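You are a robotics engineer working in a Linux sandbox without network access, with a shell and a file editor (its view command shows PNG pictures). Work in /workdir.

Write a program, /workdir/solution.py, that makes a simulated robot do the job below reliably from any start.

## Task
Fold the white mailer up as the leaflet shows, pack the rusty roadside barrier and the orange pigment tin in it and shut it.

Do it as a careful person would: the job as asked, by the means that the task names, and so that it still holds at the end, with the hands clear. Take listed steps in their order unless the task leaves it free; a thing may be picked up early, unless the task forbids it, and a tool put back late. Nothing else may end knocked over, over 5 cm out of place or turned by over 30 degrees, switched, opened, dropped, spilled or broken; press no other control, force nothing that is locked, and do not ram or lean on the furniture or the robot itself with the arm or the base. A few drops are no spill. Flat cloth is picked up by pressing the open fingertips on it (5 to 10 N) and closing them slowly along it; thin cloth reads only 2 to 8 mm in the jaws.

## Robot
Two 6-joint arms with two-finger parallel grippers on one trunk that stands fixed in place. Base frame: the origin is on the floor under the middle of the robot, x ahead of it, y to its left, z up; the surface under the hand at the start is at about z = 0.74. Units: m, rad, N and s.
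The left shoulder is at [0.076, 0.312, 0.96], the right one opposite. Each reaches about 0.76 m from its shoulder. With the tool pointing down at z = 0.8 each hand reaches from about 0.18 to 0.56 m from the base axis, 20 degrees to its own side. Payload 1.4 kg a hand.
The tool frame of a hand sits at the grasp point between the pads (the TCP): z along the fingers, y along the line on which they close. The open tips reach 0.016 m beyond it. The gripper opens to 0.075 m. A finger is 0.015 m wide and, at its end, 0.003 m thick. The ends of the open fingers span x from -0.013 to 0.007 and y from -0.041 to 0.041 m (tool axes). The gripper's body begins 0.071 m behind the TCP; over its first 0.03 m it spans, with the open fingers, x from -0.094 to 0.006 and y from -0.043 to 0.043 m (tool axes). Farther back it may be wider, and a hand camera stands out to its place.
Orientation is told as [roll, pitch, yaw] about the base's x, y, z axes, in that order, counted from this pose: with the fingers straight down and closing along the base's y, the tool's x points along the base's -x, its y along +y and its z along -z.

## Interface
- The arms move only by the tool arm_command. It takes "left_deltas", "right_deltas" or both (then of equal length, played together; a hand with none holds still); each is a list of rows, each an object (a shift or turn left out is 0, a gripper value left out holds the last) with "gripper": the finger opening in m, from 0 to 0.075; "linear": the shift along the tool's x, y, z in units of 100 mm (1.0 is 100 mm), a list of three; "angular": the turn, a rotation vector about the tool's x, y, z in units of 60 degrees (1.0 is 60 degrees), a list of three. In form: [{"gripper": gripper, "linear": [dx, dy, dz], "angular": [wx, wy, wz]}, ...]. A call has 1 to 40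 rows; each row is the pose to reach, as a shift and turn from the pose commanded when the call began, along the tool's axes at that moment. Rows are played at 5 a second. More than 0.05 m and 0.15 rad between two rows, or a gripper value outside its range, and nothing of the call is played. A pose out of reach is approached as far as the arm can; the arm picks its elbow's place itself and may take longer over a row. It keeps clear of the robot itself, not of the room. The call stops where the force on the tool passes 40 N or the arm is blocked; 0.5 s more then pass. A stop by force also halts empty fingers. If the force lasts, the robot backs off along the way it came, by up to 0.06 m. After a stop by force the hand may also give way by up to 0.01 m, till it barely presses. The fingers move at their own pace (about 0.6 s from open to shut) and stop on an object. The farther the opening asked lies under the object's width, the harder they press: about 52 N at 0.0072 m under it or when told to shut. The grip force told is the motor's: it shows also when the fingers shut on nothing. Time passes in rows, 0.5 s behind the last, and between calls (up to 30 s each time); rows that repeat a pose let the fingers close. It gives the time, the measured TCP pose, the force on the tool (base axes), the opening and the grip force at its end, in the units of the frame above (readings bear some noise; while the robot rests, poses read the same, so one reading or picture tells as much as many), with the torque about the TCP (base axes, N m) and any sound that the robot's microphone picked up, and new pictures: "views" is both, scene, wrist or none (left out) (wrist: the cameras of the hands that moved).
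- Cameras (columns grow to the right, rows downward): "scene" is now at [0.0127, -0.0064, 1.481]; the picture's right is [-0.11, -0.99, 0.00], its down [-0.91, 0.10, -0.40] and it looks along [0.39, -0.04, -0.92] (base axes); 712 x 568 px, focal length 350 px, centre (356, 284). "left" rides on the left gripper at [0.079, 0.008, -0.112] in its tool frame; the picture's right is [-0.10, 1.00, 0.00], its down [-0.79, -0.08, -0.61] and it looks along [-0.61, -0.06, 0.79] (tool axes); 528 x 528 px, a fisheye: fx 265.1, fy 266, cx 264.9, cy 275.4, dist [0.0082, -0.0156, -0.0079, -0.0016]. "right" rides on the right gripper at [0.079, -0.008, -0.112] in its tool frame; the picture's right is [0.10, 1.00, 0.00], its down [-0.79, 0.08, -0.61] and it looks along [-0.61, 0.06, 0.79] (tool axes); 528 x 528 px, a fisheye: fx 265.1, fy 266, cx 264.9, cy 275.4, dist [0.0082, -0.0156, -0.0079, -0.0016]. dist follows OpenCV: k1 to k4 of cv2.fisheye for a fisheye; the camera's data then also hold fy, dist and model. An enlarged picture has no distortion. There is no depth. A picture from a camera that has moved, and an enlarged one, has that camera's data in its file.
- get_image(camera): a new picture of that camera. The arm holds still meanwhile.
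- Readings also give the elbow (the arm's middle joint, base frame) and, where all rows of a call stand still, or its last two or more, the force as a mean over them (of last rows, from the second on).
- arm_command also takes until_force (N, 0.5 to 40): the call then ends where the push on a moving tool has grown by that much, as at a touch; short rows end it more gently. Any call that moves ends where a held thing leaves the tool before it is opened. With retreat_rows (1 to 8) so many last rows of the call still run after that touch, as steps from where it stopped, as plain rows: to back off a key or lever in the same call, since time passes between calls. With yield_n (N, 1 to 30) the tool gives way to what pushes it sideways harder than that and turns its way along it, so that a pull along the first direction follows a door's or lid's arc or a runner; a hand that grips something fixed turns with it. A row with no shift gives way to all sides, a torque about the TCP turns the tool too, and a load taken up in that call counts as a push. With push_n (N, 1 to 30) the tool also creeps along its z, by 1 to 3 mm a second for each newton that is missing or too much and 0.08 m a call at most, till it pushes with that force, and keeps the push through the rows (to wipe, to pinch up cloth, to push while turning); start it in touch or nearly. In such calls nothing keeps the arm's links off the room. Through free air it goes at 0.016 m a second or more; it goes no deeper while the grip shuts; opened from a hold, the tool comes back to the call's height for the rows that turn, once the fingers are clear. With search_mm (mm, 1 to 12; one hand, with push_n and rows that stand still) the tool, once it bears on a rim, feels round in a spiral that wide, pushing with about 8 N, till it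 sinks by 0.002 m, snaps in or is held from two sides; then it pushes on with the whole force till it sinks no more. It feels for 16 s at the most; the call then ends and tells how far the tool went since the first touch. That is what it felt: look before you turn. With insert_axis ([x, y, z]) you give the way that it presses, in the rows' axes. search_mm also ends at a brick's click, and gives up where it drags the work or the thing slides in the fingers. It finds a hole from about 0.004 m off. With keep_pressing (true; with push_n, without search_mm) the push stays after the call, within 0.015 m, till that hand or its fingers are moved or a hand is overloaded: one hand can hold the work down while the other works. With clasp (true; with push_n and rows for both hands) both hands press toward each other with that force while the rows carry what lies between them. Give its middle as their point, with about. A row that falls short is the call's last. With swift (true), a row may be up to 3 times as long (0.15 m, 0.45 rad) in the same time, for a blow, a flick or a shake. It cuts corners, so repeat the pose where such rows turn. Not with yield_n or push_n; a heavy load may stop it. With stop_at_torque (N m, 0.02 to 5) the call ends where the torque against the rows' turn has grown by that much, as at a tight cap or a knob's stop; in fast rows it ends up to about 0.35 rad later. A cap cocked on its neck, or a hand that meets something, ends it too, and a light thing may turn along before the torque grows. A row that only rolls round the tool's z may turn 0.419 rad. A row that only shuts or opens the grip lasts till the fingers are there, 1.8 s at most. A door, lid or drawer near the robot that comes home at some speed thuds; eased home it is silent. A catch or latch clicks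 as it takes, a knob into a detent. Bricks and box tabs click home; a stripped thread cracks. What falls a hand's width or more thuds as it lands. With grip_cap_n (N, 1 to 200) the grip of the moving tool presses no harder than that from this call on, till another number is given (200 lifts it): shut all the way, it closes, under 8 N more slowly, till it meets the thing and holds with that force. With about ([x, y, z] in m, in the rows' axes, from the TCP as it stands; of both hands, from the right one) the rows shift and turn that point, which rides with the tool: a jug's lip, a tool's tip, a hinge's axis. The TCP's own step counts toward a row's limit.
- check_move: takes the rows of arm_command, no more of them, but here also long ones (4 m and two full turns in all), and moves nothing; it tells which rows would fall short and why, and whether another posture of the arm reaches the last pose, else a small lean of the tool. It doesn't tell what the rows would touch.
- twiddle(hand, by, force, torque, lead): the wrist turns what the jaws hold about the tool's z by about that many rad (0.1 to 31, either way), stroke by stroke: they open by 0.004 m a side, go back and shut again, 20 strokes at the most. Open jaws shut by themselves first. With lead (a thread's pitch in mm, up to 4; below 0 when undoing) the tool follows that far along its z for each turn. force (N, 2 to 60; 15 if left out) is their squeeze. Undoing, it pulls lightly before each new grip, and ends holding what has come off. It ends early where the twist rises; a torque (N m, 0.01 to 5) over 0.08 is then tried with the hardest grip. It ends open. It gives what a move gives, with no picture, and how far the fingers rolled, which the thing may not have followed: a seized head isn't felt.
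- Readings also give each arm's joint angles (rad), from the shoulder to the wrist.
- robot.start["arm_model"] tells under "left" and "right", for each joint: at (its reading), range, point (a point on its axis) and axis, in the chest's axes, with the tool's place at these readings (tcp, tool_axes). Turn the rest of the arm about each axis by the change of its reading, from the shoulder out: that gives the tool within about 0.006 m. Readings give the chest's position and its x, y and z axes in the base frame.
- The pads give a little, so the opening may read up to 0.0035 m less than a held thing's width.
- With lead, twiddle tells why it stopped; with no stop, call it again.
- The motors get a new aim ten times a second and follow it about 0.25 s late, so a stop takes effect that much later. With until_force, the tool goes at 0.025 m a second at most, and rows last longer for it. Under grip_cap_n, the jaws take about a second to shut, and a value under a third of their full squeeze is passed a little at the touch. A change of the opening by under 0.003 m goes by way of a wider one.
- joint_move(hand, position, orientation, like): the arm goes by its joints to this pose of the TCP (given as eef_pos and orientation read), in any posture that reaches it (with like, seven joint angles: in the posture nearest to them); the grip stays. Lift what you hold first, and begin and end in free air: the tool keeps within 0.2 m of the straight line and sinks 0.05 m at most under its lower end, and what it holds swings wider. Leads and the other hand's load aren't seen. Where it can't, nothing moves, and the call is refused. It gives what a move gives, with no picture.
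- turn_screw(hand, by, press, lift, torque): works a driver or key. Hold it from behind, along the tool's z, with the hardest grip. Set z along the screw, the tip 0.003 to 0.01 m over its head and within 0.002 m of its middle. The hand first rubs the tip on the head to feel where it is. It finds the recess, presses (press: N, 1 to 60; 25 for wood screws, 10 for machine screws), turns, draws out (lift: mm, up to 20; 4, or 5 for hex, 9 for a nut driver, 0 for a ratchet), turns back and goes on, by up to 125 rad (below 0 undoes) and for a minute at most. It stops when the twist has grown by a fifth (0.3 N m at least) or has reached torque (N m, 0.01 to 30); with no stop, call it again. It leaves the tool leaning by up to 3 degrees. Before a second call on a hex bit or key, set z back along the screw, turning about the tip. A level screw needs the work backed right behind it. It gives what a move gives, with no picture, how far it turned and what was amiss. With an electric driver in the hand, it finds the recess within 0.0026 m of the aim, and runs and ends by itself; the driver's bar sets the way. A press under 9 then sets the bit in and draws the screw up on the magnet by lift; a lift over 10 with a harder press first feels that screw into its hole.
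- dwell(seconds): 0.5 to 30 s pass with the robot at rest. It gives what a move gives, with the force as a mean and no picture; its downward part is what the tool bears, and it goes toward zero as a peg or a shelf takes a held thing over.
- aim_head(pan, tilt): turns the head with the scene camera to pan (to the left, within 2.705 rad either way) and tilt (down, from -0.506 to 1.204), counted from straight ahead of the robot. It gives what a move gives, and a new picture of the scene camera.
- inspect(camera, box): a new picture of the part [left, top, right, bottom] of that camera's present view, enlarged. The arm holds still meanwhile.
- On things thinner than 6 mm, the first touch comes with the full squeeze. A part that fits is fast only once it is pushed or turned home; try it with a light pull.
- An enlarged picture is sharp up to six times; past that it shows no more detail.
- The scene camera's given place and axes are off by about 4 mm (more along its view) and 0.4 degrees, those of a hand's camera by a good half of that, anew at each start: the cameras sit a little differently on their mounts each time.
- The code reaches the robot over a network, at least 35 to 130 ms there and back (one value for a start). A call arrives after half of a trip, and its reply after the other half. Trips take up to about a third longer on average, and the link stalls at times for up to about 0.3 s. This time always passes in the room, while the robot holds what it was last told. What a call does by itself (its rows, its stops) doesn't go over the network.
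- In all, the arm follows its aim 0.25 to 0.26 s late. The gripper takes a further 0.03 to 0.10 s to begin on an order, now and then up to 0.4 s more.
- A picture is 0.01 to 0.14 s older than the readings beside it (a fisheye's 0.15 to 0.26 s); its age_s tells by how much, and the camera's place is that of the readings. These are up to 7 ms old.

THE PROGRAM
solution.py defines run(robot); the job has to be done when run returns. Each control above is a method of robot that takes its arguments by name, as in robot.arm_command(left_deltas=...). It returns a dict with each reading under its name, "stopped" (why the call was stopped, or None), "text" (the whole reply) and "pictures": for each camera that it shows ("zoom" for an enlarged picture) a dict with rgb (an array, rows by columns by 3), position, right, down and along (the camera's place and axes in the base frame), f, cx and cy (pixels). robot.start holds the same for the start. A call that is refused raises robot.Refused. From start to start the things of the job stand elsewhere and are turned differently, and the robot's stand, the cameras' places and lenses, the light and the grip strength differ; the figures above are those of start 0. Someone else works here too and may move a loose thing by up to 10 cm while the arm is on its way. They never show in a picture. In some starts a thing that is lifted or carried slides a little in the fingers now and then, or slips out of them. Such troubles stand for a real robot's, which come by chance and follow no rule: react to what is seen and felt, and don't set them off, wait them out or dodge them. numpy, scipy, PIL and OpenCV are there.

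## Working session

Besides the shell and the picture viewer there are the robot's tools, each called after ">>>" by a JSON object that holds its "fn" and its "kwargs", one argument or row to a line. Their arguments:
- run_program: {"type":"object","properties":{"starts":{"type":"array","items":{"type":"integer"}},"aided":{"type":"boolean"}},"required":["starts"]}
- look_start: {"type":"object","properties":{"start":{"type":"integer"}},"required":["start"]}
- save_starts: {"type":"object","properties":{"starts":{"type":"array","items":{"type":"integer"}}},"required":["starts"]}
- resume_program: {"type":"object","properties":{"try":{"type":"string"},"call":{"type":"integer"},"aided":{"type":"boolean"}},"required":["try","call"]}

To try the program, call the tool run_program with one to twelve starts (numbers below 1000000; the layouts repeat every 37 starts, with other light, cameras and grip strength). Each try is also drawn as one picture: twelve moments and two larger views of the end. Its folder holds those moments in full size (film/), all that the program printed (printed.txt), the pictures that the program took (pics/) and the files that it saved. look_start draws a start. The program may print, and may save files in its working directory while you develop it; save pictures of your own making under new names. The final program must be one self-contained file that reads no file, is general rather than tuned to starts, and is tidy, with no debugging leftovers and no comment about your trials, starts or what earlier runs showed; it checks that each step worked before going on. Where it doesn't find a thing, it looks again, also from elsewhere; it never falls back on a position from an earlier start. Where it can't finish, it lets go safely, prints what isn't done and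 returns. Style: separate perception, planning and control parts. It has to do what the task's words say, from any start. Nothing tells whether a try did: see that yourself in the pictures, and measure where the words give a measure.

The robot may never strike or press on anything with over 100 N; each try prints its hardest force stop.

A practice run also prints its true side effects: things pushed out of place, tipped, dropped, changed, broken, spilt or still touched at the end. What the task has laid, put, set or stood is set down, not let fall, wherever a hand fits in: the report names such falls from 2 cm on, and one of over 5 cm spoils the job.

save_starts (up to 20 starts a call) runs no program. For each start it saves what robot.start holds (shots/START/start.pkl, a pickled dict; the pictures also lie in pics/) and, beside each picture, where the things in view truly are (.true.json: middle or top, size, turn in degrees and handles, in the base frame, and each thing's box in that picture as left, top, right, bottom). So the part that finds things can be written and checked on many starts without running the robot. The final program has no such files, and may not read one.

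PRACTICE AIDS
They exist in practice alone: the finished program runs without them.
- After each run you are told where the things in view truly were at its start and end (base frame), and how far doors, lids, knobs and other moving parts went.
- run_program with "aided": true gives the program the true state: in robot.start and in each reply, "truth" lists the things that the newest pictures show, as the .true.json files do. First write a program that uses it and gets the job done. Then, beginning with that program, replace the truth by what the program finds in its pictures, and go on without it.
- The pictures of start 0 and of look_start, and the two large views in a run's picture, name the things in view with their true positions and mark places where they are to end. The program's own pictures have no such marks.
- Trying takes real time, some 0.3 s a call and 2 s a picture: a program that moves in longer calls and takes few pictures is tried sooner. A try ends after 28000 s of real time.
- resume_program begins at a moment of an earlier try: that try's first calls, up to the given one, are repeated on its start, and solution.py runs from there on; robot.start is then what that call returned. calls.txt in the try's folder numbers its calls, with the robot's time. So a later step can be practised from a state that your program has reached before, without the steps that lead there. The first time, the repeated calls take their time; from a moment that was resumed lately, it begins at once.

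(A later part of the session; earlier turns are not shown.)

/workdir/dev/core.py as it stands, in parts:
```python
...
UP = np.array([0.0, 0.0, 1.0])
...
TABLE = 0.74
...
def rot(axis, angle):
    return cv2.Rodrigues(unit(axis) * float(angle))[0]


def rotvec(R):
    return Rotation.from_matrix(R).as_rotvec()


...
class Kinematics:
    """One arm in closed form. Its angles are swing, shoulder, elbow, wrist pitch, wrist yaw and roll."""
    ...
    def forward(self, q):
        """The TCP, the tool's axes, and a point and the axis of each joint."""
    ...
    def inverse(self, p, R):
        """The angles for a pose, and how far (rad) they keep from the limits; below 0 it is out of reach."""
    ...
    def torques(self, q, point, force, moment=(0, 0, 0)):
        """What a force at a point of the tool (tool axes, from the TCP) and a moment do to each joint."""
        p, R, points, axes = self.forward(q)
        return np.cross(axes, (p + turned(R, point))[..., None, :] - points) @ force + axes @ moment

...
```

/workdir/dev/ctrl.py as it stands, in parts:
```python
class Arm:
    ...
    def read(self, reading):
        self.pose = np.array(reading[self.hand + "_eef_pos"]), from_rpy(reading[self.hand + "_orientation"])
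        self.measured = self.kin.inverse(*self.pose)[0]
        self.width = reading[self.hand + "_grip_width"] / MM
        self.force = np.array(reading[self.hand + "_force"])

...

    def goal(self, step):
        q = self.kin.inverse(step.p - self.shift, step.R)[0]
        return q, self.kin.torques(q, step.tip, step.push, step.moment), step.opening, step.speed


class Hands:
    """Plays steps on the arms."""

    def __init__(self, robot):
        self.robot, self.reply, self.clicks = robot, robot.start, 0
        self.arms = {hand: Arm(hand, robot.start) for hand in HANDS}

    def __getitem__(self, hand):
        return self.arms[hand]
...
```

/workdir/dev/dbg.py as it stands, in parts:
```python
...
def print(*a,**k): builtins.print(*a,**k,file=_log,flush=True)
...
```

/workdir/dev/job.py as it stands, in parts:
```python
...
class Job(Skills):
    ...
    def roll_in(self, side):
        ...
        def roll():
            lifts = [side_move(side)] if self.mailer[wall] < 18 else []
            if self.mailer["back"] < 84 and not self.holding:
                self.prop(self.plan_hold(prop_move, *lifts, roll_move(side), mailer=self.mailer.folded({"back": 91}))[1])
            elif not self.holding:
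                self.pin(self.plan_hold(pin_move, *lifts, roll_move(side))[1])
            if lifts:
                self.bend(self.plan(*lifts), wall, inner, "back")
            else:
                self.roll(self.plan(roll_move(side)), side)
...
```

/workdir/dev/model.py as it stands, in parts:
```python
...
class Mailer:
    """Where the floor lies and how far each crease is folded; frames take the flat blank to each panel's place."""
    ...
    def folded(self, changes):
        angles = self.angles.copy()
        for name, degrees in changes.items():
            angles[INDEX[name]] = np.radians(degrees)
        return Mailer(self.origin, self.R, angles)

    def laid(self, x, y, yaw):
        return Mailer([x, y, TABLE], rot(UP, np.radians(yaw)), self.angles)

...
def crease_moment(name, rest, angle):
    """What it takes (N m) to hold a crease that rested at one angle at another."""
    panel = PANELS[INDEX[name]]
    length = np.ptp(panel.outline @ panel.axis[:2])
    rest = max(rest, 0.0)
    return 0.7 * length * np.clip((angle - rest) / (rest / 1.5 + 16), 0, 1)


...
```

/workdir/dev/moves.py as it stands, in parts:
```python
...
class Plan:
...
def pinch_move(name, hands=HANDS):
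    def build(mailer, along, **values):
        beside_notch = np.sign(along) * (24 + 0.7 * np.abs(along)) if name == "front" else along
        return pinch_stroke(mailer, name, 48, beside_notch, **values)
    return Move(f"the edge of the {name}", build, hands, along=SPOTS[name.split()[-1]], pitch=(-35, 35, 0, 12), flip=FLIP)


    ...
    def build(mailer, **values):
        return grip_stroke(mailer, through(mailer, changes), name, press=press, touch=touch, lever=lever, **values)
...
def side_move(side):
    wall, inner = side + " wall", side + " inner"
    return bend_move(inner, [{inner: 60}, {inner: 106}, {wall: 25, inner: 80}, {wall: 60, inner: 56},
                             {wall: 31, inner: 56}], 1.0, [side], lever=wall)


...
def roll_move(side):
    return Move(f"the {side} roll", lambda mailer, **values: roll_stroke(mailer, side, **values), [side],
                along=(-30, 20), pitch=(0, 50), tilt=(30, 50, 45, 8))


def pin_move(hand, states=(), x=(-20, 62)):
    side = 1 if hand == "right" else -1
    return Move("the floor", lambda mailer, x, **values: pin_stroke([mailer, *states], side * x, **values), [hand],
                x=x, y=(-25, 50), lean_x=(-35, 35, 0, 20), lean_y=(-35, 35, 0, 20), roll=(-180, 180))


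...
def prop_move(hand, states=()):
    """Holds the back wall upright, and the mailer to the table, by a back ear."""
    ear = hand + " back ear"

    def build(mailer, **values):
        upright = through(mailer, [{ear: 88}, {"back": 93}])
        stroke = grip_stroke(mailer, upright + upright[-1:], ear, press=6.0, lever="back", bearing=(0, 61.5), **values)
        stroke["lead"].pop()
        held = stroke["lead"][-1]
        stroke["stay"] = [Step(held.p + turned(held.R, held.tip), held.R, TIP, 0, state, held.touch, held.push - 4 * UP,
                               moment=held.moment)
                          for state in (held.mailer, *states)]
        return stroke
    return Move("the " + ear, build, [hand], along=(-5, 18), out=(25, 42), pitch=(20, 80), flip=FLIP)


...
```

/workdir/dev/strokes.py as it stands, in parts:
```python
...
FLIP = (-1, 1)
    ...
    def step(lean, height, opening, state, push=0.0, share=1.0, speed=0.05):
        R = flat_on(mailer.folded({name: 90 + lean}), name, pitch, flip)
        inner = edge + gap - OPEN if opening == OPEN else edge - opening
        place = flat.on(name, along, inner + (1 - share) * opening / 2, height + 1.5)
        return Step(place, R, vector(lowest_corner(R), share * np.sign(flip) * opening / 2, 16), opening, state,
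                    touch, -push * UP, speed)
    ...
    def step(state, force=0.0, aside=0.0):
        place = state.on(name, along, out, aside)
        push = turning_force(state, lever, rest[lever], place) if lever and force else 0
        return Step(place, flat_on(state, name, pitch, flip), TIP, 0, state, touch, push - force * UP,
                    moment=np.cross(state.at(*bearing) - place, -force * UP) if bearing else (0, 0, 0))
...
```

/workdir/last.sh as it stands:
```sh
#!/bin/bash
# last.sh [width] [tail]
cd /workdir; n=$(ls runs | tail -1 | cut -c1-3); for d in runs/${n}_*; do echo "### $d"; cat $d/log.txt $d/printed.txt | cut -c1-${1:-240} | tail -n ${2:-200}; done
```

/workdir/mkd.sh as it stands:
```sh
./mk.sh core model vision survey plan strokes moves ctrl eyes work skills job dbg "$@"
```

```bash
cd /workdir; grep -l "was blocked" runs/*/texts.txt runs/*/log.txt 2>/dev/null; grep -A18 -E "^#32[123] " runs/041_start2/texts.txt | grep -E "^#|left_|stopp|time"; sed -n 320,324p runs/041_start2/calls.txt | cut -c1-900; ls runs/041_start2 | head -30
```

```text
runs/041_start2/texts.txt
runs/041_start2/log.txt
#321 arm_command {'left_deltas': 15}
time: 756.3
left_eef_pos: [0.417, 0.1827, 0.7969]
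left_orientation: [0.017, -0.766, 0.134]
left_force: [-1.8, -0.3, 16.2]
left_wrist_torque: [-0.47, -0.09, 0.23]
left_grip_width: 0.0022
left_finger_force: 55.6
left_joint angles: [0.447, 0.344, 0.0, 2.403, -0.276, 1.977, 0.445]
left_elbow: [0.1581, 0.2529, 1.2091]
#322 arm_command {'left_deltas': 4}
time: 757.7
left_eef_pos: [0.4112, 0.1796, 0.7861]
left_orientation: [0.03, -1.042, 0.12]
left_force: [3.1, 0.6, 10.3]
left_wrist_torque: [-0.31, -0.28, 0.05]
left_grip_width: 0.0022
left_finger_force: 55.8
left_joint angles: [0.545, 0.475, 0.0, 2.623, -0.876, 2.161, 0.384]
left_elbow: [0.1801, 0.2268, 1.195]
#323 arm_command {'left_deltas': 3}
time: 759.3
left_eef_pos: [0.4197, 0.177, 0.7955]
left_orientation: [-0.046, -1.096, 0.203]
left_force: [2.5, -1.4, 0.8]
left_wrist_torque: [-0.01, 0.02, 0.01]
left_grip_width: 0.0019
left_finger_force: 56.1
left_joint angles: [0.545, 0.478, 0.0, 2.623, -0.941, 2.176, 0.387]
left_elbow: [0.181, 0.2271, 1.1942]
320 752.7 s arm_command
321 756.3 s arm_command
322 757.7 s arm_command
323 759.3 s arm_command
324 765.2 s arm_command
calls.txt
film
film.png
log.txt
look318.pkl
look325.pkl
look335.pkl
look337.pkl
look347.pkl
look349.pkl
look359.pkl
look361.pkl
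look371.pkl
look373.pkl
look383.pkl
ov318.jpg
ov325.jpg
ov335.jpg
ov337.jpg
ov347.jpg
ov349.jpg
ov359.jpg
ov361.jpg
ov371.jpg
ov373.jpg
ov383.jpg
pics
printed.txt
solution.py
texts.txt
```

View /workdir/runs/041_start2/ov335.jpg

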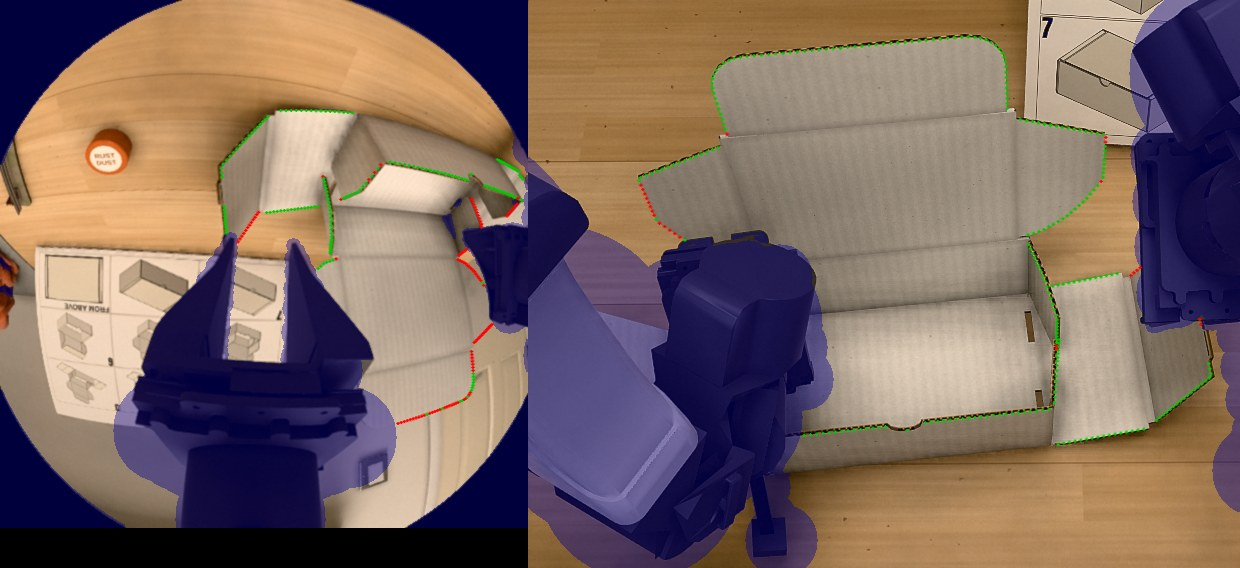

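```bash
cd /workdir; cat > dev/t27.py <<'E'
import os,time; os.environ['PARTS']='core model vision plan survey strokes moves why'
exec(open('/workdir/dev/lib.py').read())
def off(h,s):
    k=Kinematics(h); q=k.inverse(s.p,s.R)[0]; t=k.torques(q,s.tip,s.push,s.moment); dq=t/k.STIFFNESS
    p,R=k.forward(q+dq)[:2]; return np.degrees(dq).round(1),'mm',round(np.linalg.norm(p-s.p)*1000),'deg',round(np.degrees(np.linalg.norm(rotvec(R@s.R.T))),1)
m=Mailer([.403,.075,TABLE],rot(UP,np.radians(-81))).folded({'front':87,'back':35,'left back ear':75})
st=prop_move('left').build(m,along=-5,out=25,pitch=33,flip=-1); print('lead',off('left',st['lead'][-1])); print('stay',off('left',st['stay'][0]))
m=Mailer([.382,.079,TABLE],rot(UP,np.radians(-90)))
print('pin',off('right',pin_move('right').build(m,x=49,y=40,lean_x=22,lean_y=-16,roll=-180)['land'][-1]))
print('pin',off('right',pin_move('right').build(m,x=60,y=33,lean_x=31,lean_y=-18,roll=-165)['land'][-1]))
print('pinch',off('left',pinch_move('left inner').build(m.laid(.356,.151,-88),along=-31,pitch=2,flip=-1)['tip'][-1]))
print('pinch',off('left',pinch_move('right inner').build(m.laid(.37,.214,-86),along=-31,pitch=2,flip=1)['tip'][-1]))
print('palm',off('right',roll_move('right').build(m,along=-5,pitch=30,tilt=45)['seat'][-1]))
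print('palm',off('left',roll_move('left').build(m,along=-5,pitch=30,tilt=45)['seat'][-1]))
E
python3 dev/t27.py
```

```text
lead (array([-0.3,  2.5,  2.2, 11.9, -1.9,  2.8]), 'mm', 80, 'deg', np.float64(18.4))
stay (array([-0.3,  3.6,  2.8, 15.7, -3. ,  2.8]), 'mm', 106, 'deg', np.float64(23.9))
pin (array([ 0. ,  6.7,  3.9,  7.9, -5.6, -2. ]), 'mm', 115, 'deg', np.float64(19.3))
pin (array([ 0. ,  6.5,  3.9, 10. , -6.1, -2.1]), 'mm', 121, 'deg', np.float64(20.9))
pinch (array([  0. ,   4.1,   1. , -14.6, -13.3,  -4.9]), 'mm', 76, 'deg', np.float64(18.7))
pinch (array([ 0. ,  6.5,  3.5,  7.8, 15.5,  4.9]), 'mm', 112, 'deg', np.float64(22.0))
palm (array([ 0. ,  7.2,  4.2, 10. ,  3.6,  0. ]), 'mm', 124, 'deg', np.float64(21.7))
palm (array([ 0. ,  5.4,  3.3, 12.8, -2. , -0. ]), 'mm', 112, 'deg', np.float64(21.6))
```

```bash
cd /workdir
python3 - <<'E'
p='dev/model.py'; s=open(p).read()
s=s.replace('''    rest = max(rest, 0.0)
    return 0.7 * length *''','''    rest, strength = max(rest, 0.0), 1.7 if "wall" in name else 0.7
    return strength * length *''')
open(p,'w').write(s)
p='dev/ctrl.py'; s=open(p).read()
old=s[s.index("    def goal(self, step):"):s.index("class Hands:")]
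s=s.replace(old,'''    def goal(self, step):
        """The angles and the torques for a step; a push is eased where the wrist would lag too far behind its aim."""
        q = self.kin.inverse(step.p - self.shift, step.R)[0]
        torque = self.kin.torques(q, step.tip, step.push, step.moment)
        lag = np.linalg.norm(torque / self.kin.STIFFNESS @ self.kin.forward(q)[3])
        return q, torque / max(1.0, lag / 0.375), step.opening, step.speed


''')
open(p,'w').write(s)
p='dev/moves.py'; s=open(p).read()
s=s.replace("held.push - 4 * UP","held.push - 2 * UP").replace("pitch=(20, 80), flip=FLIP","pitch=(20, 80, 60, 25), flip=FLIP")
s=s.replace('''{wall: 25, inner: 80}, {wall: 60, inner: 56},
                             {wall: 31, inner: 56}]''','''{wall: 25, inner: 80}, {wall: 66, inner: 50},
                             {wall: 32, inner: 52}]''')
open(p,'w').write(s)
p='dev/job.py'; s=open(p).read()
s=s.replace('if self.mailer[wall] < 18 else []','if self.mailer[wall] < 15 else []')
open(p,'w').write(s)
E
./mkd.sh e21;  time WHY=10 python3 dev/fake.py $(cat resume.txt) 2>&1 | grep -v "^ *$" | cut -c1-250 | head -70
```

```text
>> rroll
  plan R 0.5 along=-15 out=31 pitch=25 flip=1 1.1s
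  plan R 0.0 along=-23 pitch=38 tilt=45 0.9s
  plan L 8.3 along=-5 out=26 pitch=32 flip=-1 4.9s
  plan R 0.5 along=-15 out=32 pitch=28 flip=0 1.6s
  plan R 0.0 along=1 pitch=43 tilt=45 1.4s
== rroll call 349 t=69 real=10
front=87 back=93 Lfe=80 Lbe=88 Linner=48 Rfe=81 Rbe=74 Rwall=90 Rtop=90 Rinner=90 @401,74,-81
>> lroll
  plan L 1.5 along=21 out=28 pitch=42 flip=-0 1.0s
  plan L 0.0 along=20 pitch=43 tilt=45 0.8s
  plan R 9.6 x=41 y=9 lean_x=31 lean_y=-16 roll=-83 2.8s
  plan L 1.6 along=23 out=35 pitch=43 flip=-1 1.3s
  plan L 0.0 along=20 pitch=43 tilt=45 1.4s
== lroll call 379 t=142 real=19
front=87 back=93 Lfe=80 Lbe=88 Lwall=90 Ltop=90 Linner=90 Rfe=81 Rbe=74 Rwall=90 Rtop=90 Rinner=90 @401,74,-81
>> end
== end call 381 t=154 real=20
front=87 back=93 Lfe=80 Lbe=88 Lwall=90 Ltop=90 Linner=90 Rfe=81 Rbe=74 Rwall=90 Rtop=90 Rinner=90 @401,74,-81
real	0m20.557s
user	0m31.967s
sys	0m2.112s
```

>>> {"fn": "resume_program", "kwargs": {
  "try": "040_start2",
  "call": 316,
  "aided": true
}}

```text
start 2: the program ran to its end; ended at 891 s after 62 calls; force stops 0; side effects: none; picture: runs/042_start2/film.png
truly, at the start (base frame, m): white mailer middle [0.426, 0.18, 0.741], turned -42.0 degrees; rusty roadside barrier middle [0.4, -0.359, 0.752], turned 166.0 degrees; white mailer inside top [0.429, 0.183, 0.743], turned -42.0 degrees; orange pigment tin middle [0.401, -0.219, 0.749], turned 87.0 degrees; white mailer right front ear middle [0.454, 0.03, 0.741], turned to -0.0 degrees (shut 90.0, open 0.0); white mailer left inner wall middle [0.277, 0.317, 0.741], turned to 0.0 degrees (shut 90.0, open 0.0); white mailer left wall top middle [0.303, 0.293, 0.741], turned to 0.0 degrees (shut 90.0, open 0.0); white mailer left back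 ear middle [0.398, 0.331, 0.741], turned to 0.0 degrees (shut 90.0, open 0.0); white mailer left outer wall middle [0.329, 0.269, 0.741], turned to 0.0 degrees (shut 90.0, open 0.0); mailer leaflet middle [0.687, -0.216, 0.873], turned -95.0 degrees; white mailer front wall middle [0.363, 0.111, 0.741], turned to 0.0 degrees (shut 90.0, open 0.0); white mailer left lid wing middle [0.47, 0.394, 0.741], turned to 0.0 degrees (shut 90.0, open 0.0); white mailer right inner wall middle [0.576, 0.044, 0.741], turned to 0.0 degrees (shut 90.0, open 0.0); white mailer right wall top middle [0.549, 0.068, 0.741], turned to 0.0 degrees (shut 90.0, open 0.0); white mailer right outer wall middle [0.523, 0.092, 0.741], turned to 0.0 degrees (shut 90.0, open 0.0); white mailer left front ear middle [0.273, 0.194, 0.741], turned to -0.0 degrees (shut 90.0, open 0.0)
truly, at the end (base frame, m): white mailer middle [0.4, 0.085, 0.742], turned -83.0 degrees; rusty roadside barrier middle [0.4, -0.359, 0.752], turned 166.0 degrees; white mailer inside top [0.404, 0.085, 0.743], turned -83.0 degrees; orange pigment tin middle [0.401, -0.219, 0.749], turned 87.0 degrees; green rag middle [0.377, -0.574, 0.761], its own corners [[0.382, -0.514, 0.742], [0.295, -0.549, 0.742], [0.452, -0.553, 0.764], [0.479, -0.562, 0.741]], 24% lying open; white mailer left inner wall middle [0.375, 0.276, 0.764], turned to 43.4 degrees (shut 90.0, open 0.0); white mailer left wall top middle [0.379, 0.251, 0.742], turned to 1.0 degrees (shut 90.0, open 0.0)
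truly, parts that move: white mailer right front ear turns from 90 (shut) to 0 (open) degrees: -0 at the start, -0 to 80.8 on the way, 80.5 at the end; white mailer left inner wall turns from 90 (shut) to 0 (open) degrees: 0 at the start, 0 to 43.9 on the way, 43.4 at the end; white mailer left wall top turns from 90 (shut) to 0 (open) degrees: 0 at the start, 0 to 1.1 on the way, 1 at the end; white mailer left back ear turns from 90 (shut) to 0 (open) degrees: 0 at the start, 0 to 95.2 on the way, 64.6 at the end; white mailer left outer wall turns from 90 (shut) to 0 (open) degrees: 0 at the start, 0 to 2 on the way, -0 at the end; white mailer front wall turns from 90 (shut) to 0 (open) degrees: 0 at the start, 0 to 87.4 on the way, 85.3 at the end; white mailer left lid wing turns from 90 (shut) to 0 (open) degrees: 0 at the start, 0 to 0.5 on the way, 0.5 at the end; white mailer right inner wall turns from 90 (shut) to 0 (open) degrees: 0 at the start, 0 to 91.2 on the way, 48.5 at the end
```

```bash
cd /workdir; ./last.sh 200 400
```

```text
### runs/042_start2
>> rroll
  plan(3) the left back ear L 8.3 along=-5 out=26 pitch=32 flip=-1
  [318] look 238/269 front=87 back=35 Lfe=80 Lbe=75 Linner=48 Rfe=81 Rbe=75 Rinner=45 @403,75,-81 | true: Linner=44 400,77,-81
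  [320] gripped L tip[-99, 81, 49] err[-4, 4, 5] w=1.9 F[-2, -2, 2] | front=87 back=35 Lfe=80 Lbe=88 Linner=44 Rfe=81 Rbe=75 Rinner=42 @399,82,-80 z4 tilt3
  [321] led L tip[-99, 43, 51] err[-3, 0, 7] w=2.2 F[-1, 0, 12] | back=75 @396,83,-81
  [322] led L tip[-98, 40, 44] err[-2, 6, 6] w=2.2 F[0, 4, 8] | back=91 Lbe=94 @401,86,-85
   !! call 323 stopped: stopped in row 2 (left hand): the arm was blocked; the commanded pose is now the measured one
  [323] propped L tip[-96, 45, 50] err[0, 0, 0] w=1.9 F[2, 2, 1] |  @407,85,-85 z5 tilt3
  plan(1) the right inner R 0.5 along=-15 out=34 pitch=28 flip=0
  [325] look 210/348 front=84 back=93 Lfe=80 Lbe=88 Linner=47 Rfe=81 Rbe=74 Rinner=46 @403,78,-85 | true: Lbe=93 Ltop=1 Linner=44 Rtop=1 405,85,-84 z2 tilt1
  [327] gripped R tip[193, -8, 37] err[4, 7, 6] w=2.2 F[3, 1, 0] | Lbe=92 Rtop=2 Rinner=55 @406,84,-83 z1 tilt1
  [328] led R tip[168, -8, 45] err[-1, 7, 8] w=2.2 F[3, -4, 5] | Rtop=4 Rinner=87 @405,85,-83
  [329] led R tip[158, -10, 51] err[-2, 5, 0] w=2.2 F[2, -2, -2] | Rwall=3 Rtop=8 Rinner=91 @404,85,-84
  [330] led R tip[152, -15, 71] err[2, 1, -3] w=1.9 F[7, -6, -3] | back=90 Lbe=94 Lwall=2 Rwall=12 Rinner=82 @402,85,-85 z4 tilt2
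  [331] led R tip[132, -17, 90] err[7, -2, -5] w=1.9 F[1, 0, -2] | back=87 Rbe=80 Rwall=33 Rinner=71 @400,89,-85 z4 tilt1
  [332] led R tip[149, -15, 86] err[-1, 0, 1] w=1.9 F[-2, 2, 0] | Rtop=3 Rinner=55 @400,91,-84
  [333] led R tip[165, -13, 73] err[1, 2, 0] w=1.9 F[-4, 3, -1] | Rbe=76 Rwall=23 @401,90,-84
  [336] look 441/589 front=85 back=85 Lfe=80 Lbe=88 Linner=47 Rfe=80 Rbe=75 Rwall=18 Rinner=52 @402,86,-85 | true: Lbe=94 Ltop=1 Rtop=1 401,90,-84
  plan(1) the right roll R 0.0 along=-28 pitch=31 tilt=45
  [338] look 118/294 front=85 back=85 Lfe=80 Lbe=88 Linner=47 Rfe=80 Rbe=73 Rwall=20 Rinner=53 @400,81,-86 | true: Lbe=94 Ltop=1 Linner=44 Rinner=49 401,90,-84
  !! ASTRAY File "solution.py", line 1514, in look
  [344] look 102/325 front=104 back=66 Lfe=64 Lbe=73 Linner=49 Rfe=90 Rbe=96 Rinner=61 @386,96,102 | true: Linner=44 398,88,-83
  [345] look 252/413 front=85 back=61 Lfe=77 Lbe=100 Linner=47 Rfe=80 Rbe=94 Rwall=17 Rinner=52 @399,85,-84 | true: Ltop=1 398,88,-83
  [346] look 55/282 front=97 back=100 Lfe=74 Lbe=88 Linner=63 Rfe=79 Rbe=75 Rwall=-4 Rinner=55 @502,81,49 | true: Ltop=1 Linner=44 398,88,-83
  plan(2) the left back ear L 0.1 along=-5 out=35 pitch=51 flip=-1
  [348] look 147/294 front=85 back=58 Lfe=78 Lbe=100 Linner=48 Rfe=80 Rbe=93 Rwall=17 Rinner=52 @400,86,-84 | true: back=43 Lbe=76 Linner=44 Rbe=76 398,88,-83
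  [350] gripped L tip[-95, 51, 51] err[1, -1, -1] w=0.0 F[2, 2, -1] | front=85 back=43 Lbe=72 Lwall=0 Rwall=17 Rtop=1 Rinner=49 @398,88,-83
  [351] led L tip[-126, -23, 7] err[-28, -46, -29] w=0.0 F[2, 3, 0] | Lbe=65 @398,88,-83
  [352] propped L tip[-127, -23, 7] err[-29, -45, -29] w=0.0 F[2, 2, 2] |  @397,88,-83
  plan(1) the right roll R 0.0 along=14 pitch=40 tilt=45
  [354] look 60/257 front=87 back=95 Lfe=78 Lbe=88 Linner=48 Rfe=80 Rbe=93 Rwall=17 Rinner=52 @404,76,-88 | true: back=43 Lbe=65 Linner=44 Rbe=76 Rtop=1 397,89,-83
  !! ASTRAY File "solution.py", line 1514, in look
  [360] look 92/339 front=89 back=71 Lfe=82 Lbe=69 Linner=45 Rfe=95 Rbe=104 Rwall=21 Rinner=51 @392,96,101 | true:  399,87,-83
  [361] look 241/422 front=85 back=73 Lfe=81 Lbe=101 Linner=49 Rfe=79 Rbe=94 Rwall=16 Rinner=51 @400,85,-84 | true: Ltop=1 Linner=44 399,87,-83
  [362] look 51/273 front=97 back=99 Lfe=75 Lbe=88 Linner=36 Rfe=79 Rbe=93 Rwall=17 Rinner=55 @501,81,51 | true: Ltop=1 Linner=44 399,87,-83
  plan(2) the left back ear L 0.1 along=-5 out=40 pitch=54 flip=-1
  [364] look 172/314 front=85 back=75 Lfe=79 Lbe=101 Linner=49 Rfe=78 Rbe=93 Rwall=16 Rinner=52 @400,84,-84 | true: back=43 Lbe=65 Ltop=1 Linner=44 Rbe=76 399,87,-83
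  [366] gripped L tip[-96, 31, 48] err[1, -2, -1] w=0.0 F[1, 2, -1] |  @399,87,-83
  [367] led L tip[-125, -25, 7] err[-27, -42, -29] w=0.0 F[0, 3, 2] |  @399,87,-83
  [368] propped L tip[-127, -27, 5] err[-29, -44, -31] w=0.0 F[-1, -1, 1] |  @399,87,-83
  plan(1) the right roll R 0.0 along=-4 pitch=39 tilt=45
  [370] look 62/280 front=86 back=93 Lfe=79 Lbe=88 Lwall=-4 Linner=48 Rfe=78 Rbe=93 Rwall=15 Rinner=52 @398,81,-84 | true: back=43 Lbe=65 Lwall=-0 Ltop=1 Linner=44 Rbe=76 Rinner=48 399,87,-83
  !! ASTRAY File "solution.py", line 1514, in look
  [376] look 64/247 front=85 back=93 Lfe=74 Lbe=88 Linner=51 Rfe=77 Rbe=92 Rinner=55 @388,90,104 | true: Ltop=1 Linner=43 400,85,-83
  [377] look 230/415 front=85 back=109 Lfe=82 Lbe=82 Ltop=-4 Linner=51 Rfe=78 Rbe=96 Rwall=16 Rinner=50 @401,84,-83 | true: Ltop=1 Linner=43 400,85,-83
  [378] look 56/267 front=99 back=95 Lfe=78 Lbe=88 Linner=60 Rfe=77 Rbe=92 Rwall=11 Rinner=53 @504,77,51 | true: Ltop=1 Linner=43 400,85,-83
  plan(8) the floor L 132.3 x=46 y=50 lean_x=-35 lean_y=22 roll=123
('lroll',lambda J:J.roll_in('left')),('end',lambda J:(J.park('left'),J.park('right'),J.look()))])
                                                  ~~~~~~~~~^^^^^^^^^
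  File "solution.py", line 1790, in roll_in
    self.achieve(f"the {wall} doesn't lock", lambda: self.mailer[wall] > 80, roll, 5)
    ~~~~~~~~~~~~^^^^^^^^^^^^^^^^^^^^^^^^^^^^^^^^^^^^^^^^^^^^^^^^^^^^^^^^^^^^^^^^^^^^^
  File "solution.py", line 1691, in achieve
    act()
    ~~~^^
  File "solution.py", line 1785, in roll
    self.pin(self.plan_hold(pin_move, *lifts, roll_move(side))[1])
    ~~~~~~~~^^^^^^^^^^^^^^^^^^^^^^^^^^^^^^^^^^^^^^^^^^^^^^^^^^^^^^
  File "solution.py", line 1631, in pin
    stroke = self.approach(hold)
  File "solution.py", line 1868, in app2
    return app(s,plan)
  File "solution.py", line 1567, in approach
    raise Stuck(f"no hand can get at {plan.move.what}")
sol.Stuck: no hand can get at the floor
```

```bash
cd /workdir; wc -l dev/*.py; cat resume.txt
```

```text
   130 dev/core.py
   129 dev/ctrl.py
   109 dev/dbg.py
    12 dev/e10.py
    15 dev/e11.py
    20 dev/e12.py
    11 dev/e13.py
    32 dev/e14.py
    19 dev/e15.py
    20 dev/e16.py
    14 dev/e17.py
    14 dev/e18.py
    18 dev/e19.py
    18 dev/e20.py
     3 dev/e21.py
   141 dev/eyes.py
    24 dev/fake.py
   114 dev/job.py
    30 dev/lib.py
   153 dev/model.py
    12 dev/mont.py
   112 dev/moves.py
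   251 dev/plan.py
   102 dev/skills.py
   159 dev/strokes.py
   118 dev/survey.py
    18 dev/t10.py
    28 dev/t11.py
     8 dev/t12.py
    15 dev/t13.py
    13 dev/t14.py
    22 dev/t15.py
    22 dev/t16.py
    10 dev/t17.py
    27 dev/t18.py
     9 dev/t19.py
    28 dev/t20.py
    30 dev/t21.py
    42 dev/t22.py
    22 dev/t23.py
    14 dev/t24.py
    12 dev/t25.py
     7 dev/t26.py
    14 dev/t27.py
     8 dev/t9.py
    15 dev/top.py
     8 dev/undef.py
    20 dev/util.py
   220 dev/vision.py
    19 dev/why.py
   162 dev/work.py
  2573 total
/workdir/runs/040_start2/cp_lfe.pkl
```

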